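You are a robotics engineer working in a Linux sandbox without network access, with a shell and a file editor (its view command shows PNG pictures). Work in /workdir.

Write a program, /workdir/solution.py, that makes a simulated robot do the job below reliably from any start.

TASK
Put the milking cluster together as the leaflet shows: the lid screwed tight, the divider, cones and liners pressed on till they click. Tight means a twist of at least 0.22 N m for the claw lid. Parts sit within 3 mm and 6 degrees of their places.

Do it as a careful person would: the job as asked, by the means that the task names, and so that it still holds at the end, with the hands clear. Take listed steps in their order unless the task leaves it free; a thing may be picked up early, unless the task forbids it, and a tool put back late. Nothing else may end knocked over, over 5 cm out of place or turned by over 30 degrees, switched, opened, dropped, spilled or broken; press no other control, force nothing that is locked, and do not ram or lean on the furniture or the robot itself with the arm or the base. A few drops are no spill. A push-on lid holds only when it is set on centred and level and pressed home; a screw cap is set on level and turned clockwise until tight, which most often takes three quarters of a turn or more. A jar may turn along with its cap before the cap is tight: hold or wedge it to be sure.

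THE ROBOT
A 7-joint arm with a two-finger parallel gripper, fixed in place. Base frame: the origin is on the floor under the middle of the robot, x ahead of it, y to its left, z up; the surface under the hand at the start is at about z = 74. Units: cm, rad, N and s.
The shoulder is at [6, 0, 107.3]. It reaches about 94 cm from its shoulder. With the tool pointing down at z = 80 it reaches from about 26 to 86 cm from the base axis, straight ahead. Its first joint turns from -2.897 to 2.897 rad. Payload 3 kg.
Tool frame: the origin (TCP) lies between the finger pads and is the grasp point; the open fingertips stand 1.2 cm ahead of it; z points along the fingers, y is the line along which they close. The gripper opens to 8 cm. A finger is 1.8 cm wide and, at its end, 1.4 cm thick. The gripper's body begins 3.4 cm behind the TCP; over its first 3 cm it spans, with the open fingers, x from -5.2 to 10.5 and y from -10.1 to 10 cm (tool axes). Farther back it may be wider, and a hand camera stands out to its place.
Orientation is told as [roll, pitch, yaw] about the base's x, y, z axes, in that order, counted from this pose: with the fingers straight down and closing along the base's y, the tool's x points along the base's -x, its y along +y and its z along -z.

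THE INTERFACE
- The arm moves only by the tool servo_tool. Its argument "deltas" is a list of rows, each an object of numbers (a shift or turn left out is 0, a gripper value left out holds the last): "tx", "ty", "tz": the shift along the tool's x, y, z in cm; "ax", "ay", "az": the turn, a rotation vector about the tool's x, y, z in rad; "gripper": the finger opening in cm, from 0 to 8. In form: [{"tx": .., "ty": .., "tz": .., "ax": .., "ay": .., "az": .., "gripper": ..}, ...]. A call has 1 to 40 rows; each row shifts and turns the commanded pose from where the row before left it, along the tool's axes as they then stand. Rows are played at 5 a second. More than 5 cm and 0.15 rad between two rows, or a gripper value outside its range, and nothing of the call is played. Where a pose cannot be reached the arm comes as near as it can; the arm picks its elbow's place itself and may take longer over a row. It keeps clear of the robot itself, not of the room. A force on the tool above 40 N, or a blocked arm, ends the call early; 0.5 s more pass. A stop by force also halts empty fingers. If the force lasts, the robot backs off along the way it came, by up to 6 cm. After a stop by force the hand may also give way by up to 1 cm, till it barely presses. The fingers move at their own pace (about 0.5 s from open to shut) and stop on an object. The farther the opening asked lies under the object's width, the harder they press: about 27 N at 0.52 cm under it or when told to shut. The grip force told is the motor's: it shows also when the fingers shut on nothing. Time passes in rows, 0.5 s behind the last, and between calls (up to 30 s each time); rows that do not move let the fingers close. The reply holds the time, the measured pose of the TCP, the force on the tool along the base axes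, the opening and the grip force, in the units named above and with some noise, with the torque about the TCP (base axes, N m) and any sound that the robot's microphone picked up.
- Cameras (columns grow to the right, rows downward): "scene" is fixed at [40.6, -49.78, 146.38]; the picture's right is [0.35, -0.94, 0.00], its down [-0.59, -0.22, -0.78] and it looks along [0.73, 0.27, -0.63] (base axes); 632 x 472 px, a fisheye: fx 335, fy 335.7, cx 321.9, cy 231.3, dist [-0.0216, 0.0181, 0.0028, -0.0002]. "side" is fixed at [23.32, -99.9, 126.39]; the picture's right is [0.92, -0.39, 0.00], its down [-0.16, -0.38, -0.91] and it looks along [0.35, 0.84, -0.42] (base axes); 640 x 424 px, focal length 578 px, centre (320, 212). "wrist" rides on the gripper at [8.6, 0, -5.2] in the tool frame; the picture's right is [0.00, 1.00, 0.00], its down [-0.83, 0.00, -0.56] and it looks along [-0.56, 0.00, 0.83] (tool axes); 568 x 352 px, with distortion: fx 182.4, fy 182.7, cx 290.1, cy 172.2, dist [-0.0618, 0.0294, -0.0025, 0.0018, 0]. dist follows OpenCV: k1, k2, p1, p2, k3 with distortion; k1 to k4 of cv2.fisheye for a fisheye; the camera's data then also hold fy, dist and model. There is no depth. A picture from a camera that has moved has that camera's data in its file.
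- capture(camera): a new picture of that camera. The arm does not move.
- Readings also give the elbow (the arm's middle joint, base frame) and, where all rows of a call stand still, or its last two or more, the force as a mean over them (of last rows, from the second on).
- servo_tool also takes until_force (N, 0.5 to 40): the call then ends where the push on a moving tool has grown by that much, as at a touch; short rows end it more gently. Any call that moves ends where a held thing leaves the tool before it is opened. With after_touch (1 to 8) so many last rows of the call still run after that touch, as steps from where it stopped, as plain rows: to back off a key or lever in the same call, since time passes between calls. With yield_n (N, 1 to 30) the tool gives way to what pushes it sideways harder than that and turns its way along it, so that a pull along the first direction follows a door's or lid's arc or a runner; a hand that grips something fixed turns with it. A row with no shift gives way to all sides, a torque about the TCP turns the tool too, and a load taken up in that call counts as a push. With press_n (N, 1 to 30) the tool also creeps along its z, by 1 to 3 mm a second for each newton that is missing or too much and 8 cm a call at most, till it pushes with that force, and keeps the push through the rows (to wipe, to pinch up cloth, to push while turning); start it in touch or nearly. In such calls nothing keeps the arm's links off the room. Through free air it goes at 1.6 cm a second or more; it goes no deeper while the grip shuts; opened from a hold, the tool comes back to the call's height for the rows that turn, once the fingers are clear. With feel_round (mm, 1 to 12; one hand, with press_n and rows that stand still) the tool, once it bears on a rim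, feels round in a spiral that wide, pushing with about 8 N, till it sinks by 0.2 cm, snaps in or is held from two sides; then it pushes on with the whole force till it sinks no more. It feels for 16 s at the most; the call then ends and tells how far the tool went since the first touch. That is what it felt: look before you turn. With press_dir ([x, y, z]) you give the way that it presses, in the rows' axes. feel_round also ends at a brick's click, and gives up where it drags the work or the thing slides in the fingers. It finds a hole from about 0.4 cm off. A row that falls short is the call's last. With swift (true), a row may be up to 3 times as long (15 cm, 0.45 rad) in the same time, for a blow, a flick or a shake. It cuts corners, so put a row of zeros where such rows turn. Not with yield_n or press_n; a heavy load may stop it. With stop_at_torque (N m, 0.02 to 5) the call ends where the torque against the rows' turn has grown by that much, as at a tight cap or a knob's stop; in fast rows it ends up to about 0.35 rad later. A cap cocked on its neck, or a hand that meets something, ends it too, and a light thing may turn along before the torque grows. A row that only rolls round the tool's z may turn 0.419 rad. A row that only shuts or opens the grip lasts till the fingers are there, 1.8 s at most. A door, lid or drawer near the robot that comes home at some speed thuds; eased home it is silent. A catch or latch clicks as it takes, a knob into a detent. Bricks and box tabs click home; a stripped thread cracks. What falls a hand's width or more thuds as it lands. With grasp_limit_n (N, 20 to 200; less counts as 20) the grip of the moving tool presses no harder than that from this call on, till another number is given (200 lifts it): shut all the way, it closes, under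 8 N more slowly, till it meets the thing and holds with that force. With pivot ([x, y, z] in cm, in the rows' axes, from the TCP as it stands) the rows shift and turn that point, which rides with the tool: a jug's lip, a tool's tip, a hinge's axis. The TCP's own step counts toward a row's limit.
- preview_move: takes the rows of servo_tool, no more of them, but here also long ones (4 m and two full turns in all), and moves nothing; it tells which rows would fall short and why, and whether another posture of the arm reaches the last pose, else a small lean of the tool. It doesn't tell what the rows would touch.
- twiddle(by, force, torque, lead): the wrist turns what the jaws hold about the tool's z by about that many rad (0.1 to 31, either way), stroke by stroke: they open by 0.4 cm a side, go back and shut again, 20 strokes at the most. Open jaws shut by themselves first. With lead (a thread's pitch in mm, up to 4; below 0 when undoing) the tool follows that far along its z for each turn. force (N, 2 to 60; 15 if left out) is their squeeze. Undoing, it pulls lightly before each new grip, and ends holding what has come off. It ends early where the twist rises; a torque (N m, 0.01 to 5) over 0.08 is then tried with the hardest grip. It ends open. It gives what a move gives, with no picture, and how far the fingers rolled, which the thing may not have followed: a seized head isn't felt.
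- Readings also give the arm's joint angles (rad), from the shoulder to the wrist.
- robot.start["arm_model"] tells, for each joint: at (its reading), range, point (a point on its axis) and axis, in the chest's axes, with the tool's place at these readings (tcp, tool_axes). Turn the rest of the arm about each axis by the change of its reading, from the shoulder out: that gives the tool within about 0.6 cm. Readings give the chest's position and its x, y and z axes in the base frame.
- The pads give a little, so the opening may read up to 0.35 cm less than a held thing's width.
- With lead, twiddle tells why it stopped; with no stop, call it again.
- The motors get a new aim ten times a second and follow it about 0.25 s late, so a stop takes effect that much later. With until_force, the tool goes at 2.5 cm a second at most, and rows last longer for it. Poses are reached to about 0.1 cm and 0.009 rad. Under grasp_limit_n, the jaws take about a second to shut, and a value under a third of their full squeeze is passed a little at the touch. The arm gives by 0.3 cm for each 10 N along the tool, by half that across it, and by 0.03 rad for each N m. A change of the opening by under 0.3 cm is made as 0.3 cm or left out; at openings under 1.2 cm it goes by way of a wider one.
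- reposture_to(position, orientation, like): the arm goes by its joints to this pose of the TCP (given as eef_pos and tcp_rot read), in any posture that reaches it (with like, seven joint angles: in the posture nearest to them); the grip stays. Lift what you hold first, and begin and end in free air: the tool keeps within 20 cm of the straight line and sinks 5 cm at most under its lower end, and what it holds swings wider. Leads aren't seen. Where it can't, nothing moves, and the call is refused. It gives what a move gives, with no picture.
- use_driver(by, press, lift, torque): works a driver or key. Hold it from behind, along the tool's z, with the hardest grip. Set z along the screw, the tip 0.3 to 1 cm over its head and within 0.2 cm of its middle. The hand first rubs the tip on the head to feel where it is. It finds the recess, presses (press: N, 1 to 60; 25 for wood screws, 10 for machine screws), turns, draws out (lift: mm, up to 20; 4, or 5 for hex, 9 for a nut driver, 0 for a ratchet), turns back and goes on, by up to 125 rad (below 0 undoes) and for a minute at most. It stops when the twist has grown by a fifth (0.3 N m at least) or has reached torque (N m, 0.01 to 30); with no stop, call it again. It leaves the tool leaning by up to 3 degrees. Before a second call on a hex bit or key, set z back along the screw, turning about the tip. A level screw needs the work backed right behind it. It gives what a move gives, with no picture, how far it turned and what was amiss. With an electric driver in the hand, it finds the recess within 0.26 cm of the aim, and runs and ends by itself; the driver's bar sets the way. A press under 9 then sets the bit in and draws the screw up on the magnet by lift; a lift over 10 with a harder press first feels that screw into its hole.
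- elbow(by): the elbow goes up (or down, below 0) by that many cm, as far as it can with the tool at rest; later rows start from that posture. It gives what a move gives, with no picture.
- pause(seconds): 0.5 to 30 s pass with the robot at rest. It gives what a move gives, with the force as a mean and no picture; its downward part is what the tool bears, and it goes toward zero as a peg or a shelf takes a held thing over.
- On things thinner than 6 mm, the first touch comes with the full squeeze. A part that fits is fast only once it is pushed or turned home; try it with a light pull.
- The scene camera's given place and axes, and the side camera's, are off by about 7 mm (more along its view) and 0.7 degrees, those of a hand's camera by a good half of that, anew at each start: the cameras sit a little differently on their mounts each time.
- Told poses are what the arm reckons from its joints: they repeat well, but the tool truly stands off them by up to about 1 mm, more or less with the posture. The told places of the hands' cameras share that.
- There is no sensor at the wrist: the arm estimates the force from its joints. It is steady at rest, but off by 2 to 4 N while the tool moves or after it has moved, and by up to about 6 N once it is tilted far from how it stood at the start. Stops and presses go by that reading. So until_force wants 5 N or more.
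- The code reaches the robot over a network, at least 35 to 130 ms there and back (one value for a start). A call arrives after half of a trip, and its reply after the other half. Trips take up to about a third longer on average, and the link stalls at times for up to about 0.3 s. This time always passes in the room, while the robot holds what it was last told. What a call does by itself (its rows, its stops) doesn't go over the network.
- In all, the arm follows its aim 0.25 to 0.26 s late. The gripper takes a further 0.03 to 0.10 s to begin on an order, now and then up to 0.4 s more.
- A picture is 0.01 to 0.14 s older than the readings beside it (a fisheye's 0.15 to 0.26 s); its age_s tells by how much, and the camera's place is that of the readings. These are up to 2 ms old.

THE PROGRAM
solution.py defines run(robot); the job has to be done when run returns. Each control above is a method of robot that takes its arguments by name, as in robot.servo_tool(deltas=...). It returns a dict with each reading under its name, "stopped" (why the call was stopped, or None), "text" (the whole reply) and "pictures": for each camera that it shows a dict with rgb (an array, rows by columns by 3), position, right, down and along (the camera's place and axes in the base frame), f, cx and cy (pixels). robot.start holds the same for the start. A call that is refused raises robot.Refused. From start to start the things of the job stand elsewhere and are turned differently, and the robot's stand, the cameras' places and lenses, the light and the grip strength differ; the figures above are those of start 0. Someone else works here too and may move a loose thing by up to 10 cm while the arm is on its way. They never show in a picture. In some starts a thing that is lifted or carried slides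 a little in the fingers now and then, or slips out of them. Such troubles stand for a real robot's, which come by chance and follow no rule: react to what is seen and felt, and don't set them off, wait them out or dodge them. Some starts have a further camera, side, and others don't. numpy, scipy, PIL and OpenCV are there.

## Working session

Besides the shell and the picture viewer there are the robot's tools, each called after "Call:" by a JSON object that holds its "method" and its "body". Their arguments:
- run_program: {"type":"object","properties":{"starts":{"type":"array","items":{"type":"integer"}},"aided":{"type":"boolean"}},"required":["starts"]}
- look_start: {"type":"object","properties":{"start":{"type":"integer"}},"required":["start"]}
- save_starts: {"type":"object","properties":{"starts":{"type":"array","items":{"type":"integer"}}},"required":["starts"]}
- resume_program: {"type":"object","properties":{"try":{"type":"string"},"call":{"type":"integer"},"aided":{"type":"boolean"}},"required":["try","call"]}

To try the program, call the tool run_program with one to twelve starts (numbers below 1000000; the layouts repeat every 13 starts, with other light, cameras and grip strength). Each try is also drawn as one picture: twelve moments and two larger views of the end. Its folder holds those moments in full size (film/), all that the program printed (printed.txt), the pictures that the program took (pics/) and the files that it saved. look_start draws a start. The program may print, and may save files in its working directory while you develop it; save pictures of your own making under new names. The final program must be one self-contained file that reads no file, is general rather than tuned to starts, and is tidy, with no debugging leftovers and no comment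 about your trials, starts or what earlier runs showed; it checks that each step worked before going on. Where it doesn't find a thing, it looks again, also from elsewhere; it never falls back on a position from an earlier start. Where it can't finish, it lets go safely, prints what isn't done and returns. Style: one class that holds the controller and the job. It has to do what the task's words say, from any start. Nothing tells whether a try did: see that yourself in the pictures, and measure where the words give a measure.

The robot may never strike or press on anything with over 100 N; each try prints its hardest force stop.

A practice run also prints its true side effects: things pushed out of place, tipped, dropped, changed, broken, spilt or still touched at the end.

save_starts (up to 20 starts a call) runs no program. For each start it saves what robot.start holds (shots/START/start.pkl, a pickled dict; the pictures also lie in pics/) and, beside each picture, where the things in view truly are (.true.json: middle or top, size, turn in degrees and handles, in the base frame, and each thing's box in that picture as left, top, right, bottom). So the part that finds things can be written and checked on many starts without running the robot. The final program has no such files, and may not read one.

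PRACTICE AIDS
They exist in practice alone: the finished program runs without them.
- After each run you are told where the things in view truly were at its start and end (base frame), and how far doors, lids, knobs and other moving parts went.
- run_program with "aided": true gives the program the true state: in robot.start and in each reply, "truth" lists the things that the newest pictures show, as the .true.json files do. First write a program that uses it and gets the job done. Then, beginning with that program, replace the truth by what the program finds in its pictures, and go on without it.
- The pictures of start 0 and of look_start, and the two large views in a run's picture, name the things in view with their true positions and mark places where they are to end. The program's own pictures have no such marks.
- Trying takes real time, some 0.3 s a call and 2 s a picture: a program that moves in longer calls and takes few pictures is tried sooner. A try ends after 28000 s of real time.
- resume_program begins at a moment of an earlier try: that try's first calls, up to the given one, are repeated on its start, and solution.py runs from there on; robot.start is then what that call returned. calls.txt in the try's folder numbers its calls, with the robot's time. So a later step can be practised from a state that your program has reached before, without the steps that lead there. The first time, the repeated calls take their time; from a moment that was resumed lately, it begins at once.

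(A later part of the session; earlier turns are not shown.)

```bash
cd /workdir && cat src/job5.py
```

```text
    # ------------------------------------------------------------ the steps

    def mount_part(self, task):
        """Sets the held part on its seat and, where the grip allows it, makes it fast."""
        thing, step = self.held, STEPS[self.held.kind]
        placing = self.bring(task)
        above = step.entry - step.let_go
        self.settle(raised(placing.tool, above + 2))
        self.check_hold(self.picture())
        tool = placing.goal @ inverse(self.in_hand)
        self.settle(raised(tool, above + 0.4), 0.25)
        rest = self.at_rest()
        if step.let_go:
            self.slide(tool, 0.3, until_force=9)
            print('  lowered %.2f' % (self.tool[2, 3] - tool[2, 3]), brief(self), true_hold(self))  # dbg
            if self.tool[2, 3] > tool[2, 3] + 0.8:
                raise Trouble(f'the {thing.kind} has landed on the rim')
        elif thing.kind == 'lid':
            self.push(rest, 7, tool[2, 3] - 0.3)
            print('  lowered %.2f' % (self.tool[2, 3] - tool[2, 3]), brief(self), true_hold(self))  # dbg
        else:
            self.lower(rest, tool)
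        if thing.kind == 'cone':
            thing.fast = self.click(rest, tool[2, 3] - 0.5)
        elif thing.kind == 'divider':  # it no longer turns once it has clicked, so it is looked at before the press
            thing.fast = self.clicked
        thing.seat, self.held = task.seat, None
        if thing.kind == 'lid':
            thing.fast = self.tighten()
        self.let_go(max(placing.opening, self.opening))
        self.inspect(thing)

    def tighten(self):
        """Screws down the lid between the fingers; tells whether it ended tight."""
        for _ in range(3):
            reply = self.command('twiddle', by=12, force=30, torque=0.4, lead=3)
            print('  twiddle', reply.get('fingers rolled'), brief(self))  # dbg
            if 'rose to the torque' in reply['text']:
                return True
        return False

    def inspect(self, thing):
        """Sees how a part sits. One that is off its seat counts as loose again, one too high as not fast."""
        kind, seat = thing.kind, thing.seat
        thing.pose = pose(seat[:3, 3], turn(UP * yaw_of(thing.pose)))
        slack = LEVEL if kind == 'ball' else LOOSE
        views = self.look_at(middle(thing), (0,), 18, 0.1) if kind == 'ball' else [self.picture()]
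        if kind in ('seal', 'lid', 'divider', 'shell'):
            views += self.look_at(middle(thing), (-0.6, 0.6) if kind in NIPPLES else (-1.3, 1.3), 17, 0.8, thing)
        for more in ((-1.6, 0, 1.6), None):
            self.refine(thing, views, WIDE, slack)
            self.find_nipples(thing, views, slack)
            off, tilt = middle(thing) - seat[:3, 3] - UP * thing.shape.middle[2], tilt_of(thing.pose)
            print('  inspect', say(thing), off, true_pose(self, thing))  # dbg
            there = in_sight(thing) and sits_on(thing, seat)
            if not more or there and abs(off[2]) < 0.7 and (kind != 'shell' or thing.nipples > 30):
                break
            views += self.look_at(middle(thing), more, 20, 0.6, thing)
            thing.pose = pose(seat[:3, 3], turn(UP * yaw_of(thing.pose)))
        thing.checked = True
        if not there and not (thing.fast and kind in FELT_HOME):
            thing.seat, thing.fast = None, False
            self.blame(thing, 1)
            raise Trouble(f'the {kind} is not on its seat', seat[:3, 3])
        if kind in ('ball', 'shell'):
            thing.fast = kind == 'ball' or off[2] < 0.4
        elif kind in ('seal', 'lid') and (off[2] > 0.28 or tilt > 5):
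            thing.fast = False
        for seal in self.things if kind == 'lid' else ():  # the lid only gets home on a seal that is home
            seal.fast |= seal.kind == 'seal' and thing.fast
        thing.pose = pose(seat[:3, 3], turn(UP * yaw_of(thing.pose)))

    def press_on(self, thing):
        """Presses a part home with the fingertips."""
        opening, top, loose = {'seal': (5.45, 0.4, 1.3), 'divider': (0.6, 2.2, 1.2), 'cone': (1.3, 4.3, 1.8),
                               'liner': (2.4, 9.7, 0.8)}[thing.kind]
        home = raised(thing.seat, top + FINGERTIP)
        tools = straight_down(raised(home, loose))
        if thing.kind == 'seal':  # each press bears on another part of the ring
            tools = tools[np.arange(len(tools)) // 4 % 3 == thing.presses % 3]
        tool = self.reach_down(tools, opening - 0.6, opening, thing)
        self.settle(tool)
        rest = self.at_rest()
        if thing.kind == 'seal':
            self.push(rest, min(10 + 5 * thing.presses, 30), home[2, 3] - 0.3)
            thing.fast = True
        else:
            thing.fast = self.click(rest, home[2, 3] - 0.5)
        print('  pressed %.2f' % (self.tool[2, 3] - home[2, 3]), thing.fast)  # dbg
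        self.slide(backed(tool, HOVER), 1.2)
        self.inspect(thing)

    def screw_again(self, lid):
        """Slackens a lid that is not tight and home, and screws it down anew."""
        tool = self.reach_down(straight_down(raised(lid.seat, 1.7)), 6, 8, lid)
        self.settle(raised(tool, 2.5))
        self.slide(tool, 0.3, until_force=9)
        self.command('twiddle', by=-3, force=45, lead=-3)
        lid.fast = self.tighten()
        self.let_go(8)
        self.inspect(lid)

    def turn_on_seat(self, thing):
        """Turns a part where it sits until its nipples point the right way, and lets it sink as far as it will."""
        height, _, width, depth = GRIPS[thing.kind][0][:4]
        half = pose(0, turn(UP * twist_of(thing) / 2))
        tool = self.reach_down(straight_down(raised(thing.seat, height + depth)), width, width + 2, thing)
        self.settle(backed(tool @ inverse(half), 3))
        self.settle(tool @ inverse(half), 0.3)
        rest = self.at_rest()
        self.shut()
        self.settle(tool @ half)
        self.lower(rest, tool)
        self.let_go(width + 2)
        thing.pose, thing.fast = thing.seat, self.clicked
        self.inspect(thing)

    def rack_goals(self, rack, thing):
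        """Poses of the rack, with their costs, that make room at a thing; at worst by pushing it out first."""
        if self.rack_home is None:
            self.rack_home = rack.pose
        for nearer in (0, 9, 12, 15, 20, 25):
            for aside in (0, -3, 3):
                goal = pose((-nearer, aside, 0)) @ self.rack_home
                shift, gap = (goal - rack.pose)[:3, 3], rack_gap(goal, thing)
                cost = 0.03 * np.linalg.norm(shift) + 0.05 * abs(aside)
                if rack_sweeps(rack, goal, thing):
                    if shift[0] < -7:
                        yield goal, cost + 5
                elif gap > rack_gap(rack.pose, thing) + 3:
                    yield goal, cost + 0.2 * max(0, 16 - gap)

    def move_rack(self, rack, goals, freed=None):
        """Shifts the rack, just clear of the table, to the best of some goals that leave room for it and the hand.

        If the thing to be freed rides on its floor, the rack is tipped to shed it before it goes outwards."""
        holds = np.array([pose((0, y, 8.1), leaning(yaw, lean)) for y in np.arange(-10, 11, 2.5)
                          for yaw in (-np.pi / 2, np.pi / 2) for lean in (0, -0.2, 0.2)])
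        others, choices = self.obstacles(rack), []

        def rated(tools):
            return {option.index: option for option in self.rate(tools, 7, 8, others)}
        starts = rated(rack.pose @ holds)
        for goal, cost in goals:
            swept = [thing for thing in others if thing is not freed and rack_sweeps(rack, goal, thing)]
            tip = freed and goal[0, 3] > rack.pose[0, 3] and rack_gap(rack.pose, freed) < -3
            stages = [starts, rated(goal @ holds), rated(tipped(rack.pose @ holds)) if tip else starts]
            for k in set.intersection(*map(set, stages)) if all(map(self.movable, swept)) else ():
                start, end, between = (stage[k] for stage in stages)
                awkward = abs(holds[k, 1, 3]) / 10 + np.abs(start.back - end.back).max()
                choices.append(Record(start=start, goal=goal, tip=tip, cost=cost + awkward + start.cost + end.cost,
                                      blockers=swept + start.blockers + end.blockers + between.blockers * bool(tip)))
        choice = min(choices, key=self.effort, default=None)
        if not choice:
            rack.moves += 2
            raise Trouble('there is no room to shift the rack')
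        if choice.blockers:
            return self.clear_away(choice.blockers[0], rack)
        print('rack', rack.pose[:3, 3], choice.goal[:3, 3])  # dbg
        self.grip(8)
        self.travel(backed(choice.start.tool, HOVER), choice.start.back)
        self.settle(backed(choice.start.tool, 3))
        self.slide(choice.start.tool, 0.3, until_force=9)
        self.shut()
        print('  gripped', brief(self))  # dbg
        if not 6.4 < self.opening < 7.3:
            raise Trouble('the fingers missed the rack', middle(rack))
        start, left = self.tool, rack.pose
        end = choice.goal @ inverse(left) @ start
        for tool in (raised(start, 0.7), *[tipped(start)] * bool(choice.tip), raised(end, 0.7)):
            if self.slide(tool, 0.5, until_force=25):
                break
        self.slide(pose((*self.tool[:2, 3], start[2, 3]), end[:3, :3]), 0.3)
        print('  slid', brief(self))  # dbg
        rack.pose, rack.moves = self.tool @ inverse(start) @ left, rack.moves + 1
        rack.pose = pose((*rack.pose[:2, 3], self.table), turn(UP * yaw_of(rack.pose)))
        self.grip(8)
        self.slide(backed(self.tool, HOVER), 1.2)
        self.search((left + rack.pose)[:3, 3] / 2 + (left - rack.pose)[:3, 3] * 0.4)

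    def clear_away(self, thing, waiting=None):
        """Moves a thing that is in the way of another, or first what is in its own way."""
        self.waiting += filter(None, [waiting])
        print('clear', say(thing))  # dbg
        if thing.kind == 'rack':
            return self.move_rack(thing, self.rack_goals(thing, waiting), waiting)
        plan = self.spare_plan(thing)
        if not plan:
            thing.moves += 2
            raise Trouble(f'the {thing.kind} cannot be moved out of the way')
        self.carry_out(plan)

    def carry_out(self, plan):
        thing = plan.thing
        print('plan', say(thing), 'seat' if plan.task.seat is not None else 'spare', 'cost %.1f' % plan.cost, sayg(plan.grasp), [t.kind for t in plan.blockers])  # dbg
        if plan.blockers:
            return self.clear_away(plan.blockers[0], thing)
        try:
            self.pick(thing, plan.grasp)
            if self.held:
                (self.set_down if plan.task.seat is None else self.mount_part)(plan.task)
        except Trouble:
            self.failed_grasps.append(plan.grasp.tool)
            self.blame(thing, 1)
            raise

    def blame(self, thing, count):
        """Counts failures with a loose part: after some it gets a closer look, after more it is sought elsewhere."""
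        thing.failures += count
        if thing in self.things and thing.seat is None and thing is not self.held:
            thing.doubtful = thing.failures > 1
            if thing.failures > 3:
                self.dismiss(thing)

    def loose(self, *kinds):
        """The parts of these kinds that are not on the claw yet, the nearest to it first."""
        return sorted((thing for thing in self.things if thing.kind in kinds and thing.seat is None),
                      key=lambda thing: np.linalg.norm(middle(thing) - middle(self.claw)))

    def install(self, kind, seat):
        """Takes the next step towards having a part of this kind on the seat."""
        task, plans = self.seat_task(kind, seat), []
        for thing in self.loose(kind):
            plans += filter(None, [self.plan(thing, task)])
            if any(self.effort(plan) < 2.5 for plan in plans):
                break
        if not any(self.effort(plan) < 4 or set(plan.blockers) - set(plan.grasp.blockers) for plan in plans):
            for thing in self.loose(kind):
                for plan in filter(None, [self.spare_plan(thing)]):
                    plan.cost += 3 + 3 * thing.moves
                    plans.append(plan)
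        if not plans:
            thing = self.loose(kind)[0]
            self.blame(thing, 2)
            raise Trouble(f'no {kind} can be taken', middle(thing))
        self.carry_out(min(plans, key=self.effort))

    def walled_in(self):
        """A loose part near the claw that will be hard to take once the parts before it are mounted."""
        present, order = self.things, list(STEPS)
        for thing in self.loose(*order):
            toppled = thing.kind != 'liner' and tilt_of(thing.pose) > 30
            before = order[:order.index(thing.kind) + toppled]
            near = np.linalg.norm(middle(thing) - middle(self.claw)) < 26
            if near and not thing.moves and thing.failures < 3 and any(map(self.free_seats, before)):
                self.things = [other for other in present if other.kind not in before]
                self.things += [Thing(kind, self.shapes[kind], seat, seat)
                                for kind in before for seat in self.seats(kind)]
                later = self.free_grasps(thing, False)
                self.things = present
                if not later or self.effort(later[0]) > 2.5:
                    now = self.free_grasps(thing, False)
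                    if now and (not later or self.effort(later[0]) > min(grasp.cost for grasp in now) + 1.5):
                        return thing

    def shell_in_the_way(self):
        """A mounted shell, as yet without its liner, that keeps the hand from a fallen part."""
        shells = [shell for shell in self.things
                  if shell.kind == 'shell' and shell.seat is not None and shell.moves < 3 and not self.covered(shell)]
        for thing in self.loose('shell', 'liner'):
            apart = [np.linalg.norm((middle(shell) - middle(thing))[:2]) for shell in shells]
            if min(apart, default=np.inf) < 14 and not self.spare_plan(thing):
                self.waiting.append(thing)
                return shells[np.argmin(apart)]

    def cut_off(self, kind, seat):
        """A liner beyond the claw that will be still more awkward to take once a tall part stands on this seat."""
        for thing in self.loose('liner') if kind in ('shell', 'liner') else ():
            if middle(thing)[0] > middle(self.claw)[0] and not thing.moves and thing.failures < 3:
                self.things.append(Thing(kind, self.shapes[kind], seat, seat))
                later = min((grasp.cost for grasp in self.free_grasps(thing, False)), default=np.inf)
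                self.things.pop()
                if later > 4.5 and any(grasp.cost < later - 0.6 for grasp in self.free_grasps(thing, False)):
                    return thing

    def covered(self, thing):
        """Whether a later part has been put on this one."""
        later = list(STEPS)[list(STEPS).index(thing.kind) + 1:]
        return any(np.allclose(other.seat[:2, 3], thing.seat[:2, 3], atol=1)
                   for other in self.things if other.kind in later and other.seat is not None)

    def advance(self):
        """Does the next thing that is to be done; tells whether there was any."""
        if self.extent is None:
            self.survey()
        thing = self.unsettled and (self.shell_in_the_way() or self.walled_in())
        if thing:
            self.clear_away(thing)
            return True
        self.unsettled = False
        for kind in STEPS:
            for thing in self.things:
                if thing.kind == kind and thing.seat is not None and not self.covered(thing):
                    if not thing.checked:
                        self.inspect(thing)
                    twisted = kind in NIPPLES and abs(twist_of(thing)) > (0.036 if thing.presses < 2 else 0.06)
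                    twisted &= kind == 'shell' or not thing.fast and thing.presses < 3
                    if (twisted or not thing.fast) and thing.presses < 6:
                        thing.presses += 1
                        if kind == 'shell' or twisted:
                            self.turn_on_seat(thing)
                        else:
                            (self.screw_again if kind == 'lid' else self.press_on)(thing)
                        return True
            for seat in self.free_seats(kind):
                if not self.loose(kind):
                    raise Trouble(f'a {kind} is nowhere to be seen', middle(self.claw))
                thing = self.cut_off(kind, seat)
                if thing:
                    self.clear_away(thing)
                else:
                    self.install(kind, seat)
                return True
        return False

    def recover(self, trouble):
        """Frees the hand after a trouble, and looks at what has changed."""
        for thing in self.things:
            thing.checked &= thing.kind != 'shell'
        if self.held:
            self.lift()
            upright = self.spare_task(self.held)
            placing = self.placings(self.held, [inverse(self.in_hand)], self.width, upright)[0]
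            self.set_down(upright if placing and not placing.blockers else self.righting_task(self.held))
        else:
            if self.reply['finger_force'] > 3:
                self.grip(min(8, self.opening + 2))
            if self.room(apply(self.tool, self.balls()[:, :3]), self.balls()[:, 3], self.things)[0] < 2.5:
                self.slide(backed(self.tool, 6), 1.2)
        self.grip(8)
        if self.extent is not None:
            self.search(trouble.place)

    def put_rack_back(self):
        """Returns the rack to where it stood; tells whether there was anything to do."""
        for rack in self.things:
            if rack.kind == 'rack' and self.rack_home is not None and np.linalg.norm(rack.pose - self.rack_home) > 1.5:
                self.move_rack(rack, [(self.rack_home, 0)])
                return True
        return False

    def persist(self, step):
        """Repeats a step while it finds something to do, recovering from troubles unless they keep coming."""
        trouble, in_a_row = None, 0
        for _ in range(130):
            try:
                self.waiting = []
                if trouble:
                    self.recover(trouble)
                if not step():
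                    return
                trouble, in_a_row = None, 0
            except Exception as error:
                trouble, in_a_row = error if isinstance(error, Trouble) else Trouble(str(error)), in_a_row + 1
                print('TROUBLE', trouble, trouble.place, brief(self), '' if isinstance(error, Trouble) else traceback.format_exc())  # dbg
                if in_a_row > 9:
                    print(f'Giving up: {trouble}.')
                    return

    def undone(self):
        """What is not as the leaflet shows."""
        for kind in STEPS:
            good = sum(thing.fast and (kind not in NIPPLES or abs(twist_of(thing)) < 0.1)
                       for thing in self.things if thing.kind == kind)
            if good < KINDS[kind].count:
                yield f'{KINDS[kind].count - good} {kind}'

    def leave(self):
        """Lowers anything still held until it touches, lets go and takes the hand away."""
        if self.held:
            lowest = apply(self.held.pose, self.held.shape.points)[:, 2].min()
            self.slide(raised(self.tool, self.table - lowest), 0.3, until_force=9)
        if self.held or self.reply['finger_force'] > 3:
            self.let_go(min(8, self.opening + 2))
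        self.slide(raised(self.tool, HOVER), until_force=15)

    def run(self):
        for step in (self.advance, self.put_rack_back, self.leave):
            self.persist(step)
        undone = ', '.join(self.undone())
        print(f'Not done: {undone} not properly in place.' if undone else 'The cluster is assembled.')
        print('END', self.reply['time_s'])  # dbg
```

```bash
cd /workdir && cat src/head.py src/tail.py src/hand.py src/parts.py
```

```text
"""Puts a milking cluster together: ball, seal, lid, divider, cones, shells and liners, in the leaflet's order.

Models of the parts and fixtures are fitted to the edges in pictures of the wrist camera. Grasps and ways are planned
against these models, whatever stands in the way is set aside first, and each step is checked by sight, by its click
or by its torque. After any trouble the robot looks again and plans anew. Lengths are in cm, angles in rad.
"""


def run(robot):
    ClusterAssembly(robot).run()


# ---------------------------------------------------------------- the hand

CAMERA = np.array([8.6, 0, -5.2])
CAMERA_LEAN = 0.596
FINGERTIP = 1.2
HOVER = 8
FOREARM_SHARES = np.array([0.4, 0.6, 0.8, 1, 0.65, 0.82, 1])[:, None]
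FOREARM_ASIDE = np.array([0, 0, 0, 0, 6, 8, 8.5])[:, None]
FOREARM_RADII = np.array([6.5, 6.5, 6.2, 6, 4.5, 4.5, 5.2])


def leaning(yaw, lean=0.0):
    """The tool pointing down, turned by yaw and leaning by lean away from its camera."""
    return turn(UP * yaw) @ turn((0, -lean, 0)) @ TOOL_DOWN


def viewpoint(point, azimuth, tilt, away):
    """The tool pose from which the camera looks at a point, tilted from straight down towards the azimuth."""
    along = np.array([np.sin(tilt) * np.cos(azimuth), np.sin(tilt) * np.sin(azimuth), -np.cos(tilt)])
    rotation = leaning(azimuth, tilt - CAMERA_LEAN)
    return pose(point - away * along - rotation @ CAMERA, rotation)


def hand_balls(opening):
    """Balls (x, y, z, radius) in the tool frame that cover fingers, body, camera and wrist."""
    balls = [(0, y, z, 2.5) for y in np.linspace(-7.9, 7.9, 7) for z in (-5.5, -7.6)]
    balls += [(8.7, 0, -5.5, 2.5), (6.2, 0, -6.8, 1.4), (4, 0, -8, 1.4), (0, 7, -13, 2.8)]
    balls += [(0, 0, z, 5) for z in range(-12, -30, -4)]
    gap = opening / 2
    for side in (-1, 1):
        balls += [(0, side * 9, -4.6, 1.6), (-4, side, -5.4, 1.8), (-4, side, -7.2, 1.8),
                  (0, side * (gap + 1.1), -1.6, 1), (0, side * (gap + 1.5), -2.8, 1.3)]
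        balls += [(x, side * (gap + y), 0.9, 0.3) for x in (-0.6, 0.6) for y in (0.3, 1.1)]
        balls += [(x, side * (gap + 0.7), z, 0.7) for x in (-0.25, 0.25) for z in (0.4, -0.6)]
    return np.array(balls)


def forearm_balls(arm, frames):
    """Centres of the balls along the forearm and over the motor beside the wrist, for rows of link frames."""
    elbow, wrist = (frames[:, k, None, :3, :3] @ arm.points[k] + frames[:, k, None, :3, 3] for k in (3, 5))
    return elbow + FOREARM_SHARES * (wrist - elbow) + FOREARM_ASIDE * (frames[:, 5, None, :3, :3] @ arm.axes[5])


def carried(frames, points):
    """Points, fixed in each of many frames, as an (n, m, 3) array."""
    return points @ frames[:, :3, :3].transpose(0, 2, 1) + frames[:, None, :3, 3]


def gaps(points, things, limit=10):
    """Distance from each point to the nearest of the things, up to a limit."""
    nearest = np.full(points.shape[:-1], float(limit))
    for thing in things:
        local = apply(inverse(thing.pose), points)
        near = ((local > thing.shape.low - limit) & (local < thing.shape.high + limit)).all(-1)
        nearest[near] = np.minimum(nearest[near], distance(thing.shape, local[near]))
    return nearest


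def rack_gap(where, thing):
    """The least gap between a thing and the space that the rack takes up in a pose."""
    space = block((-4.4, -16.5, -5), (4.4, 16.5, 8.7))
    return piece_distance(space, apply(inverse(where) @ thing.pose, thing.shape.points)).min()


def rack_sweeps(rack, goal, thing):
    """Whether the rack runs into a thing on its straight way to a goal."""
    way = [pose(share * (goal - rack.pose)[:3, 3]) @ rack.pose for share in np.linspace(0.15, 1, 8)]
    return min(rack_gap(where, thing) for where in way) < min(0.5, rack_gap(rack.pose, thing) - 0.7)


# Grips of each kind: height of the grip point, its distance from the axis, the width there, how far it lies
# ahead of the TCP, by how many degrees the jaws are twisted from square, and a cost. From ROUGH on, a grip
# only serves to bring the thing to a handier place. A SHALLOW grip has to be soft, or it squeezes the thing out.
ROUGH, SHALLOW = 2, 1.9
GRIPS = {'ball': [(1.0, 0, 2.0, 0.4, 0, 0), (1.0, 0, 2.0, 0.7, 0, 0.5)],
         'seal': [(0.2, side * 2.75, 0.4, depth, 0, cost) for side in (-1, 1) for depth, cost in ((0.75, 0), (1.1, 1))]
         + [(0.2, 0, 0.4, 2.75, 90, 2)],
         'lid': [(1.0, 0, 6.0, 0.4, 0, 0), (1.1, 0, 6.0, 0.8, 0, 0.6)],
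         'divider': [(1.7, 0, 2.6, 0.7, 0, 0), (2.0, 0, 2.6, 0.8, 0, 1), (1.1, 0, 2.6, 0.4, 0, 2)],
         'cone': [(3.5, 0, 2.74, 0.42, 0, 0), (3.6, 0, 2.74, 0.7, 0, 0.5),
                  (2.35, 0, 3.6, 0.3, 0, 2), (0.8, 0, 2.3, 0.42, 0, 2), (2.15, 0, 4.3, 0.6, 90, 4)],
         'shell': [(10.3, 0, 4.28, 0, 0, 0), (10.6, 0, 4.28, 0.6, 0, 0.5),
                   (6.8, 0, 4.28, 0, 0, 2), (6.8, 0, 4.28, 0.8, 0, 3.2), (1.4, 0, 3.72, 0, 0, 3), (1.4, 0, 3.72, 0.7, 0, 4)],
         'liner': [(8.3, 0, 5.4, 0, 0, 0), (8.3, 0, 5.4, 0.7, 0, 0.4),
                   (8.3, 0, 5.2, SHALLOW, 0, 4.5), (4.4, 0, 2.8, 0.6, 0, 2), (1.6, 0, 2.6, 0.3, 0, 6)]
         + [(8.3, 0, 5.9, depth, twist, 1.8 + 1.3 * depth) for twist in (-35, -18, 18, 35) for depth in (0.5, 1.6)]
         + [(8.35, 0, 2.7 + abs(twist - 90) / 20, 3.15, twist, 3 + abs(twist - 90) / 20) for twist in (75, 90, 105)]}


def grasps_of(thing, exact):
    """Ways to take a thing with the fingers pointing more or less down.

    `hold` is the tool's pose in the thing's frame; a round thing's frame is taken to be turned to suit the grasp."""
    most = STEPS[thing.kind].lean if exact else 176
    angles = np.array([(yaw, lean) for yaw in range(0, 360, 10) for lean in range(-most, most + 1, 8)])
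    spins, leans = (Rotation.from_euler('ZY', angles * keep, degrees=True).as_matrix() for keep in ((1, 0), (0, -1)))
    grasps = []
    for height, offset, width, depth, twist, cost in GRIPS[thing.kind]:
        for (yaw, lean), spin, leant in zip(angles, spins, leans) if cost < ROUGH or not exact else ():
            square = twist < 60 or abs(abs(lean) - 90) < (20 if depth > 2 else 5)
            if square and thing.pose[2, :3] @ spin @ leant[:, 2] > 0.5:
                over_flange = 0.015 * abs(lean) * (thing.kind == 'cone' and abs(lean) < 30 and cost < ROUGH)
                rotation = leant @ TOOL_DOWN @ turn(UP * np.radians(twist))
                hold = backed(pose((0, offset, height + over_flange), rotation), depth)
                unseen = {'shell': np.cos(np.radians(yaw)) > -0.5, 'liner': lean < 0}.get(thing.kind, 0)
                grasps.append(Record(tool=thing.pose @ pose(0, spin) @ hold, width=width, depth=depth,
                                     hold=pose(0, spin) @ hold if thing.kind in NIPPLES else hold,
                                     cost=cost + 0.8 * exact * unseen))
    return grasps


def tipped(tools):
    """Tool poses raised a little and leaning well over towards the robot."""
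    tools = raised(tools, 1.5)
    tools[..., :3, :3] = turn((0, -0.8, 0)) @ tools[..., :3, :3]
    return tools


def alike(tool, other):
    return np.linalg.norm((tool - other) * (1, 1, 1, 0.2)) < 0.8


def spun(frame, count):
    """A frame in so many even turns about its own axis."""
    return np.array([frame @ pose(0, turn(UP * 2 * np.pi * k / count)) for k in range(count)])


def straight_down(frame):
    """Tool poses that point down a frame's axis, in all turns about it."""
    return spun(frame, 24) @ pose(0, TOOL_DOWN)


def backed(tools, length):
    """Tool poses drawn back along their own axis."""
    return tools @ pose(-length * UP)


def raised(frames, height):
    return pose(height * UP) @ frames


# ---------------------------------------------------------------- the parts

SPIGOTS = [np.array([x, y, 0]) * 6.4 for x, y in ((1, 1), (1, -1), (-1, 1), (-1, -1))]
DIAGONALS = [unit(spigot) for spigot in SPIGOTS]
LINER = [(0, 0), (0.85, 0), (1.27, 1), (1.41, 5.8), (1.8, 6.1), (1.8, 7), (2.7, 7), (2.7, 9.3), (2.33, 9.7),
         (1.05, 9.7), (1.05, 7), (0, 7)]


def claw_pieces():
    pieces = [block((-8.8, -8.8, 0), (8.8, 8.8, 0.45)),
              turned([(0, 0.45), (2.2, 0.45), (2.2, 2.3), (2.85, 3.3), (2.85, 4.5), (2.47, 4.5), (2.47, 5.5),
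                      (2.22, 5.5), (2.22, 3.3), (1.2, 2.2), (0, 2.2)], facets=32),
              rod((-2.5, 0, 1.67), (-8, 0, 1.67), 0.65)]
    pieces += [turned([(0, 3.55), (1.28, 3.55), (1.28, 4.05), (0.6, 4.05), (0.6, 5.5), (0.5, 5.6), (0, 5.6)],
                      pose(spigot)) for spigot in SPIGOTS]
    hose = ((2.3, 3.0), (5.5, 1.2), (8.0, 1.2), (9.05, 2.2), (9.05, 3.5))
    for way in DIAGONALS:
        path = [way * r + UP * z for r, z in hose]
        pieces += [rod(start, end, 0.65) for start, end in zip(path, path[1:])]
    return pieces


def cone_part(width):
    """Which part of a cone is this wide: -1 for its foot, 1 for its top, 0 for neither."""
    return int(2.48 < width < 2.8) - int(2.1 < width < 2.43)


def make_shapes():
    arc = np.linspace(0, np.pi, 9)
    shapes = {
        'ball': [turned(np.c_[np.sin(arc).round(6), 1 - np.cos(arc)], facets=16)],
        'seal': [turned([(2.55, 0), (2.95, 0), (2.95, 0.4), (2.55, 0.4)], facets=32)],
        'lid': [turned([(0, 1.8), (2.6, 1.8), (2.6, 0), (3, 0), (3, 1.8), (2.2, 2.7), (0.9, 3.05), (0.48, 3.05),
                        (0.48, 4), (0, 4)])],
        'divider': [turned([(0, 0), (1.3, 0), (1.3, 2.2), (0, 2.2)])]
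        + [rod(way * 1.2 + UP * 0.75, way * 2.2 + UP * 0.75, 0.27) for way in DIAGONALS],
        'cone': [turned([(0.6, 0), (1.15, 0), (1.15, 2.22), (1.8, 2.22), (1.8, 2.5), (1.37, 2.5), (1.37, 4.3),
                         (0.6, 4.3)])],
        'shell': [turned([(1.5, 0), (1.86, 0), (1.86, 2.3), (2.14, 2.6), (2.14, 11.8), (1.81, 11.8), (1.81, 2.6),
                          (1.5, 2.3)]), rod((2.0, 0, 4.6), (3.1, 0, 3.85), 0.27)],
        'liner': [turned(LINER)]}
    shapes = {kind: make_shape(pieces) for kind, pieces in shapes.items()}
    shapes['claw'] = make_shape(claw_pieces(), drawn=7)
    shapes['board'] = make_shape(
        [block((-4.9, -13.9, 0), (4.9, 13.9, 0.8)),
         turned([(0.6, 0.8), (1, 0.8), (1, 1.1), (0.6, 1.1)], pose((0, 1.43, 0)))]
        + [block((-3.45, y - 0.3, 0.8), (3.45, y + 0.3, 1.6)) for y in (7.16, 10.76)], spacing=1)
    shapes['rack'] = make_shape(
        [block((-3.45, -16.5, 7.55), (3.45, 16.5, 7.95)), block((-4.4, -16.5, 0), (4.4, 16.5, 0.35))]
        + [block((-3.45, y, 0.35), (3.45, y + 0.35, 7.55)) for y in (-16.5, 16.15)]
        + [turned([(0, 7.6), (1.85, 7.6), (1.85, 7.96), (0, 7.96)], pose((0, 8.46 * k, 0)), 12)
           for k in (-1.5, -0.5, 0.5, 1.5)], spacing=1)
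    sheet = pose((-9.6, 0, 0.3), turn((0, 0.51, 0)))
    shapes['leaflet'] = make_shape(
        [block((0, -21, 0), (0.25, 21, 30), sheet), block((-9.5, -21, 0), (9.6, 21, 0.25)),
         block((0, -20.6, 0.6), (2.6, 20.6, 29.6), sheet)], spacing=1.5, cell=0.4, drawn=2)
    shapes['conveyor'] = make_shape([block((-45, 62.5, -10), (22, 100, 12.3))], spacing=3, cell=1)  # from the claw
    return shapes


# For each kind: how many there are, its colour, into how many headings a full turn is cut, and the ways it
# may rest as (tilt in degrees, height of the cross-section by which it is recognised).
KINDS = {kind: Record(count=count, colour=colour, headings=headings, rests=rests)
         for kind, count, colour, headings, rests in (
             ('claw', 1, 'slate', 72, [(0, 0.3)]),
             ('rack', 1, None, 72, [(0, 7.8)]),
             ('leaflet', 1, 'pale', 72, [(0, 0.15)]),
             ('board', 1, 'pale', 72, [(0, 0.6)]),
             ('shell', 4, 'dark', 1, [(0, 11.6), (-90, 2.1), (180, 11.6)]),
             ('liner', 4, 'dark', 1, [(77, 1.9), (0, 8.8), (180, 1.5)]),
             ('lid', 1, 'blue', 1, [(0, 1.5), (146, 2.5)]),
             ('cone', 4, 'amber', 1, [(0, 2.8), (75, 1.6), (105, 1.7), (180, 1.5)]),
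             ('seal', 1, 'red', 1, [(0, 0.2), (100, 5.4)]),
             ('ball', 1, 'orange', 1, [(0, 1.0)]),
             ('divider', 1, 'dark', 1, [(0, 1.6), (180, 0.8), (109, 1.5), (56, 1.5)]))}
FIXTURES = ('claw', 'rack', 'leaflet', 'board')
NIPPLES = {'shell': 2 * np.pi, 'divider': np.pi / 2}
FELT_HOME = ('lid', 'divider', 'cone', 'liner')
SHELVES = (0.45, 0.8, 1.6)

# The leaflet's steps in their order. Each has its places on the claw and the height of the part's foot there; above
# that, the heights at which it meets its mate and at which the hand lets go; and how many degrees the hand may lean.
STEPS = {kind: Record(places=SPIGOTS if KINDS[kind].count == 4 else [np.zeros(3)],
                      home=home, entry=entry, let_go=let_go, lean=lean)
         for kind, home, entry, let_go, lean in (
             ('ball', 2.2, 3.3, 3.3, 40),
             ('seal', 4.5, 1.0, 1.35, 48),
             ('lid', 4.9, 0.6, 0, 0),
             ('divider', 7.9, 1.0, 0, 16),
             ('cone', 4.0, 1.6, 0, 16),
             ('shell', 6.5, 1.8, 0, 24),
             ('liner', 11.3, 7.0, 3.2, 96))}
```

```bash
cd /workdir && cat src/dev.py | sed -n 1,48p | cut -c1-220; grep -h "hold seal" runs/0[2-4]*/log.txt | cut -c1-170 | tail -60
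```

```text
import pickle, time, traceback
_log=open('log.txt','a'); _J=[None]; _N=[0,0]
def print(*a):
    _log.write(('%4d c%d p%d '%(_J[0].reply['time_s'],_N[0],_N[1]) if _J[0] else '')+' '.join(str(x) for x in a)+'\n'); _log.flush()
np.set_printoptions(precision=2,suppress=True,linewidth=200)
def say(t): return '%s %s t%.0f y%.0f e%.2f c%.2f m%.2f'%(t.kind,middle(t).round(2),tilt_of(t.pose),np.degrees(yaw_of(t.pose)),t.edges,t.tint,t.merit)+(' n%.0f'%t.nipples if t.kind in NIPPLES else '')
def sayg(g): return 'w%.1f d%.1f lean%.0f tilt%.0f'%(g.width,g.depth,np.degrees(np.arctan2(np.hypot(*g.hold[:2,2]),-g.hold[2,2]))*(1 if g.hold[2,0]<=0 else -1),np.degrees(np.arccos(min(1,-g.tool[2,2]))))
def _near(j,t):
    T=[q for q in getattr(j.robot,'last_truth',None) or [] if q['name'].endswith(t.kind)]
    return min(T,key=lambda q:np.linalg.norm(np.array(q['centre'])-middle(t)),default=None)
def true_pose(j,t):
    q=_near(j,t)
    if not q: return ''
    c=apply(t.pose,t.shape.middle if t.kind=='shell' else UP*t.shape.middle[2])
    return '| true-est %s tilt %d yaw %d'%((np.array(q['centre'])-c).round(2),q['tilt'],q['yaw'])
def true_hold(j): return true_pose(j,j.held) if j.held else ''
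def brief(j): o=j.reply; return 'p %s F %s g %s/%s %s %s'%(o['eef_pos'],o['wrist_force'],o['opening'],o['finger_force'],(o['stopped'] or '')[:70],o.get('heard',''))
def goto(j,T):
    q,ok=solve_joints(j.arm,T[None]); assert ok[0],'no ik'; j.travel(T,q[0])
class Spy:
    def __init__(s,r): s.r=r; s.start=r.start; s.Refused=r.Refused; s.last_truth=None
    def __getattr__(s,n):
        def call(**k):
            _N[0]+=1; o=getattr(s.r,n)(**k); _N[1]+=n=='capture'
            if 'truth' in o: s.last_truth=o['truth']
            if n=='capture' and _J[0]:
                j=_J[0]; pickle.dump(dict(p=_N[1],truth=o.get('truth'),opening=j.opening,tool=j.tool,in_hand=j.in_hand,width=j.width,held=j.held and j.held.kind),open('shots.pkl','ab'))
            if o.get('heard') not in (None,'snap'): print('  HEARD',o['heard'])
            if 'limit' in (o.get('stopped') or ''): print('  STOP',n,o['stopped'].split('limit')[1][:9],o['eef_pos'],[f.name for f in traceback.extract_stack()][-7:-3])
            for key in o:
                if 'reach' in key: print('  REACH',str(o[key])[:120])
            return o
        return call
def dump(j,f):
    pickle.dump(dict(things=[{k:v for k,v in vars(t).items() if k!='shape'} for t in j.things],mount=j.mount,table_colour=j.table_colour,extent=j.extent,rack_home=j.rack_home,N=list(_N)),open(f,'wb'))
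def undump(j,f):
    d=pickle.load(open(f,'rb')); j.things=[]
    for v in d.pop('things'): t=Thing(v['kind'],j.shapes[v['kind']],v['pose']); vars(t).update(v); j.things.append(t)
    _N[:]=d.pop('N'); vars(j).update(d); j.claw=j.things[0]; j.furniture=[Thing('conveyor',j.shapes['conveyor'],j.claw.pose)]; return j
class Logged(ClusterAssembly):
    def advance(s):
        dump(s,'state%04d.pkl'%_N[0]); return ClusterAssembly.advance(s)
def run(robot):
    if 'arm_model' not in robot.start: robot.start['arm_model']=None
    j=Logged(Spy(robot)); _J[0]=j
    try: j.run()
    except Exception: print(traceback.format_exc())
 371 c265 p43   hold seal e0.77 [ 0.05 -0.    0.08] across 0.10 [-0.4 -1.  -0.4] | true-est [ 0.12 -0.   -0.18] tilt 4 yaw 127
 429 c312 p51   hold seal e0.89 [ 0.05  0.   -0.12] across 0.07 [ 0.1 -0.3 -0. ] | true-est [-0.01 -0.01  0.03] tilt 1 yaw 121
 266 c179 p32   hold seal e0.77 [-0.02  0.    0.  ] across 0.01 [ 0.4 -0.8  0. ] | true-est [ 0.08  0.07 -0.07] tilt 1 yaw -135
 277 c184 p30   hold seal e0.79 [-0.03 -0.   -0.1 ] across 0.10 [ 0.2 -0.7  0. ] | true-est [-0.05  0.04  0.01] tilt 0 yaw -167
 264 c173 p30   hold seal e0.77 [-0.11 -0.    0.02] across 0.06 [ 0.8 -1.2  0. ] | true-est [-0.12 -0.03  0.06] tilt 1 yaw -165
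 217 c146 p25   hold seal e0.66 [-0.28 -0.    0.19] across 0.09 [ 0.3 -1.2 -0.1] | true-est [-0.11  0.17 -0.02] tilt 0 yaw -105
 284 c203 p35   hold seal e0.85 [ 0.01 -0.   -0.19] across 0.15 [-0.4 -4.2 -0.4] | true-est [-0.05  0.    0.08] tilt 2 yaw -85
 205 c143 p25   hold seal e0.70 [-0.11 -0.    0.1 ] across 0.04 [ 0.3 -0.3 -0.1] | true-est [-0.12  0.04 -0.1 ] tilt 0 yaw -40
 264 c177 p30   hold seal e0.82 [-0.14  0.    0.06] across 0.05 [ 0.6 -1.1  0. ] | true-est [-0.04 -0.05  0.04] tilt 0 yaw -147
 264 c174 p30   hold seal e0.72 [-0.01 -0.   -0.11] across 0.10 [-0.2 -0.1  0. ] | true-est [0.08 0.11 0.02] tilt 0 yaw -167
 251 c166 p30   hold seal e0.81 [-0.08 -0.    0.05] across 0.02 [ 0.3 -0.9 -0. ] | true-est [-0.04 -0.08  0.  ] tilt 0 yaw -78
 272 c181 p30   hold seal e0.78 [-0.07 -0.   -0.03] across 0.07 [ 0.2 -1.  -0. ] | true-est [-0.02  0.04  0.05] tilt 0 yaw -74
 238 c165 p30   hold seal e0.89 [-0.25  0.    0.04] across 0.13 [ 0.6 -1.1  0. ] | true-est [ 0.03  0.15 -0.04] tilt 0 yaw -107
 332 c227 p35   hold seal e0.66 [-0.02 -0.    0.13] across 0.09 [-0.2 -1.   0. ] | true-est [ 0.02 -0.09 -0.05] tilt 1 yaw -76
 289 c192 p32   hold seal e0.63 [0.01 0.   0.03] across 0.03 [-0.2 -1.   0. ] | true-est [-0.02  0.15 -0.02] tilt 0 yaw -46
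 247 c170 p30   hold seal e0.70 [ 0.06  0.   -0.31] across 0.22 [-0.   1.4  0. ] | true-est [-0.11 -0.32  0.04] tilt 1 yaw -93
 259 c180 p31   hold seal e0.61 [-0.04  0.    0.03] across 0.01 [-0.1 -3.6 -0.1] | true-est [-0.05 -0.13 -0.2 ] tilt 1 yaw -63
 321 c230 p39   hold seal e0.73 [ 0.02  0.   -0.13] across 0.09 [ 0.8  0.4 -0. ] | true-est [-0.03 -0.13  0.02] tilt 0 yaw 22
 325 c220 p35   hold seal e0.89 [-0.09 -0.   -0.01] across 0.06 [ 0.4 -0.3  0. ] | true-est [-0.02 -0.11  0.02] tilt 0 yaw -104
 269 c180 p30   hold seal e0.37 [ 0.02 -0.   -0.03] across 0.02 [ 0.9 -3.7  0.2] | true-est [-0.05  0.04  0.01] tilt 0 yaw -167
 325 c221 p35   hold seal e0.69 [-0.18 -0.    0.15] across 0.06 [ 0.2 -1.  -0. ] | true-est [-0.05  0.04 -0.09] tilt 0 yaw -75
 240 c164 p30   hold seal e0.69 [ 0.15  0.   -0.27] across 0.16 [-0.   0.7 -0. ] | true-est [-0.1  -0.17  0.02] tilt 1 yaw -91
 254 c173 p30   hold seal e0.82 [-0.08 -0.    0.01] across 0.04 [ 0.3 -0.9  0. ] | true-est [-0.01  0.02 -0.03] tilt 0 yaw -165
 222 c143 p25   hold seal e0.70 [-0.16  0.   -0.07] across 0.15 [-0.  -1.5 -0. ] | true-est [0.01 0.06 0.06] tilt 0 yaw -105
 266 c181 p30   hold seal e0.77 [-0.26  0.    0.13] across 0.09 [ 0.3 -0.  -0. ] | true-est [0.05 0.12 0.01] tilt 1 yaw -75
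 265 c181 p30   hold seal e0.80 [-0.12 -0.    0.07] across 0.04 [ 0.8 -0.7 -0.1] | true-est [-0.08 -0.05  0.04] tilt 0 yaw -76
 295 c212 p35   hold seal e0.72 [-0.19  0.    0.09] across 0.06 1.4 | true-est [-0.07  0.02 -0.06] tilt 0 yaw -106
 367 c251 p44   hold seal e0.78 [-0.24 -0.    0.34] across 0.17 1.8 | true-est [ 0.01  0.02 -0.52] tilt 1 yaw -154
 215 c144 p25   hold seal e0.69 [-0.25  0.    0.04] across 0.13 1.2 | true-est [0.01 0.   0.03] tilt 0 yaw -104
 310 c219 p35   hold seal e0.75 [-0.17 -0.    0.07] across 0.06 1.2 | true-est [-0.06 -0.02  0.03] tilt 0 yaw -106
 251 c174 p30   hold seal e0.77 [ 0.09 -0.   -0.07] across 0.03 0.1 | true-est [ 0.01 -0.03 -0.02] tilt 0 yaw -166
 217 c142 p25   hold seal e0.79 [-0.25  0.    0.11] across 0.09 1.3 | true-est [-0.01  0.07  0.  ] tilt 0 yaw -104
 281 c190 p30   hold seal e0.79 [-0.22 -0.    0.08] across 0.09 3.7 | true-est [-0.01 -0.07  0.06] tilt 3 yaw -79
 269 c179 p30   hold seal e0.62 [-0.12  0.    0.05] across 0.05 1.7 | true-est [ 0.02  0.   -0.04] tilt 0 yaw -77
 250 c163 p30   hold seal e0.84 [-0.07  0.   -0.03] across 0.07 1.1 | true-est [-0.08  0.04 -0.01] tilt 0 yaw -100
 347 c233 p35   hold seal e0.74 [-0.17 -0.    0.18] across 0.07 4.4 | true-est [-0.08 -0.03 -0.08] tilt 3 yaw -74
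 516 c302 p56   hold seal e0.69 [-0.01  0.   -0.05] across 0.05 1.6 | true-est [-0.04  0.01 -0.  ] tilt 0 yaw -45
 322 c219 p35   hold seal e0.49 [ 0.19 -0.   -0.01] across 0.11 28.5 | true-est [-0.15 -0.2   0.11] tilt 2 yaw -84
 256 c172 p30   hold seal e0.68 [-0.2  -0.    0.12] across 0.06 1.0 | true-est [-0.07  0.05 -0.03] tilt 1 yaw -90
 226 c144 p25   hold seal e0.58 [-0.2  -0.    0.08] across 0.07 1.5 | true-est [-0.03  0.03 -0.02] tilt 0 yaw -43
 342 c227 p35   hold seal e0.89 [-0.15 -0.    0.09] across 0.04 0.9 | true-est [ 0.04 -0.05  0.03] tilt 0 yaw -106
 306 c206 p35   hold seal e0.56 [-0.2  -0.    0.11] across 0.06 2.0 | true-est [-0.07  0.06 -0.04] tilt 0 yaw -146
 272 c183 p30   hold seal e0.57 [-0.1  -0.    0.21] across 0.12 3.1 | true-est [ 0.01  0.06 -0.08] tilt 2 yaw -155
 262 c177 p30   hold seal e0.80 [ 0.01 -0.   -0.01] across 0.01 0.8 | true-est [ 0.02  0.05 -0.05] tilt 0 yaw -165
 215 c144 p25   hold seal e0.80 [-0.22  0.    0.1 ] across 0.08 0.9 | true-est [-0.05 -0.05  0.02] tilt 1 yaw -104
 488 c329 p49   hold seal e0.86 [-0.16 -0.    0.1 ] across 0.05 1.6 | true-est [-0.05 -0.06 -0.  ] tilt 0 yaw -101
 269 c188 p30   hold seal e0.75 [-0.02 -0.   -0.  ] across 0.01 0.4 | true-est [ 0.    0.05 -0.03] tilt 1 yaw -165
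 400 c273 p44   hold seal e0.75 [0. 0. 0.] across 0.01 0.7 | true-est [ 0.03 -0.06 -0.1 ] tilt 1 yaw -74
 276 c189 p30   hold seal e0.83 [-0.09  0.    0.07] across 0.03 0.7 | true-est [-0.07 -0.01  0.03] tilt 1 yaw -76
 574 c405 p67   hold seal e0.81 [-0.03 -0.    0.01] across 0.01 0.5 | true-est [-0.03  0.01 -0.01] tilt 0 yaw -110
 434 c294 p47   hold seal e0.70 [-0.13  0.   -0.11] across 0.16 1.3 | true-est [-0.01 -0.06  0.18] tilt 0 yaw -75
 287 c189 p30   hold seal e0.83 [-0.14  0.    0.04] across 0.06 0.9 
 329 c229 p35   hold seal e0.53 [ 0.2  -0.01 -0.09] across 0.06 28.1 
 344 c241 p36   hold seal e0.56 [-0.39 -0.   -0.05] across 0.28 18.7 
 415 c295 p44   hold seal e0.57 [-0.11 -0.   -0.02] across 0.09 0.6 
 271 c183 p30   hold seal e0.61 [-0.04 -0.01 -0.21] across 0.19 0.7 
 227 c149 p25   hold seal e0.54 [-0.15  0.    0.16] across 0.07 1.1 
 269 c180 p30   hold seal e0.69 [-0.   -0.    0.12] across 0.10 1.0 
 291 c196 p30   hold seal e0.69 [-0.05  0.    0.07] across 0.04 0.8 
 239 c159 p25   hold seal e0.64 [-0.04 -0.    0.03] across 0.01 1.3 
```

```bash
cd /workdir && grep -l "hold seal e0.49 \[ 0.19" runs/*/log.txt; grep -n -A12 "hold seal e0.53" runs/045_start125/log.txt | cut -c1-200; cat rr.py | cut -c1-200
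```

```text
runs/040_start112/log.txt
55: 329 c229 p35   hold seal e0.53 [ 0.2  -0.01 -0.09] across 0.06 28.1 
56- 329 c229 p35   SLID
57- 329 c230 p35   STOP servo_tool  at 40 N  [64.3, 11.02, 81.27] ['install', 'carry_out', 'mount_part', 'settle']
58- 331 c230 p35 TROUBLE the hand did not get to its place [64.27 11.02 80.28] p [64.3, 11.02, 81.27] F [0.9, 2.1, 2.1] g 0.43/42.1 stopped in row 7: the force on the tool passed its limit at 40 N (th
59- 333 c231 p35   lifted [0. 0. 8.] p [64.12, 10.93, 89.2] F [1.0, -1.1, -1.5] g 0.43/41.7  
60- 344 c241 p36   hold seal e0.56 [-0.39 -0.   -0.05] across 0.28 18.7 
61- 344 c241 p36   SLID
62- 357 c252 p38   set down seal [ 64.58 -22.39  74.2 ] t0 y10 e0.87 c0.97 m1.39 
63- 374 c265 p41 plan seal [ 64.58 -22.39  74.2 ] t0 y10 e0.87 c0.97 m1.39 seat cost 2.2 w0.4 d1.1 lean0 tilt0 []
64- 383 c270 p42   track seal [ 64.63 -22.41  74.2 ] t0 y10 e0.79 c0.93 m1.39 shift 0.06 turn 0.0 
65- 386 c273 p43   track seal [ 64.69 -22.39  74.2 ] t0 y10 e0.65 c0.85 m1.39 shift 0.06 turn 0.0 
66- 399 c283 p43     shut [ 0.17  0.05 -0.08] p [63.73, -25.03, 75.36] F [-0.3, 0.7, -1.3] g 0.38/21.9  
67- 400 c284 p43   gripped p [63.73, -25.03, 75.36] F [-0.7, 0.7, -1.3] g 0.35/42.0  
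exec(open('/workdir/dv.py').read())
exec(open('/workdir/src/dev.py').read().replace("_log=open('log.txt','a')","_log=sys.stdout"))
class Run:
    def __init__(s,name):
        s.d=sorted(glob.glob('/workdir/runs/*'+name))[-1]; s.shots={}; f=open(s.d+'/shots.pkl','rb')
        while True:
            try: x=pickle.load(f); s.shots[x['p']]=x
            except EOFError: break
        s.pics=sorted(glob.glob(s.d+'/pics/*wrist.png'),key=lambda n:int(os.path.basename(n).split('_')[0]))
        s.states=[(pickle.load(open(f,'rb'))['N'][1],f) for f in sorted(glob.glob(s.d+'/state*.pkl'))]
        s.log=open(s.d+'/log.txt').read().splitlines(); s.j=newjob()
    def job(s,p):
        f=[f for n,f in s.states[1:] if n<p] or [s.states[1][1]]; return undump(s.j,f[-1])
    def view(s,p):
        x=s.shots[p]; v=make_view(pic(s.pics[p]),x['tool'],x['opening']); mount_camera([v],s.j.mount); return v
```

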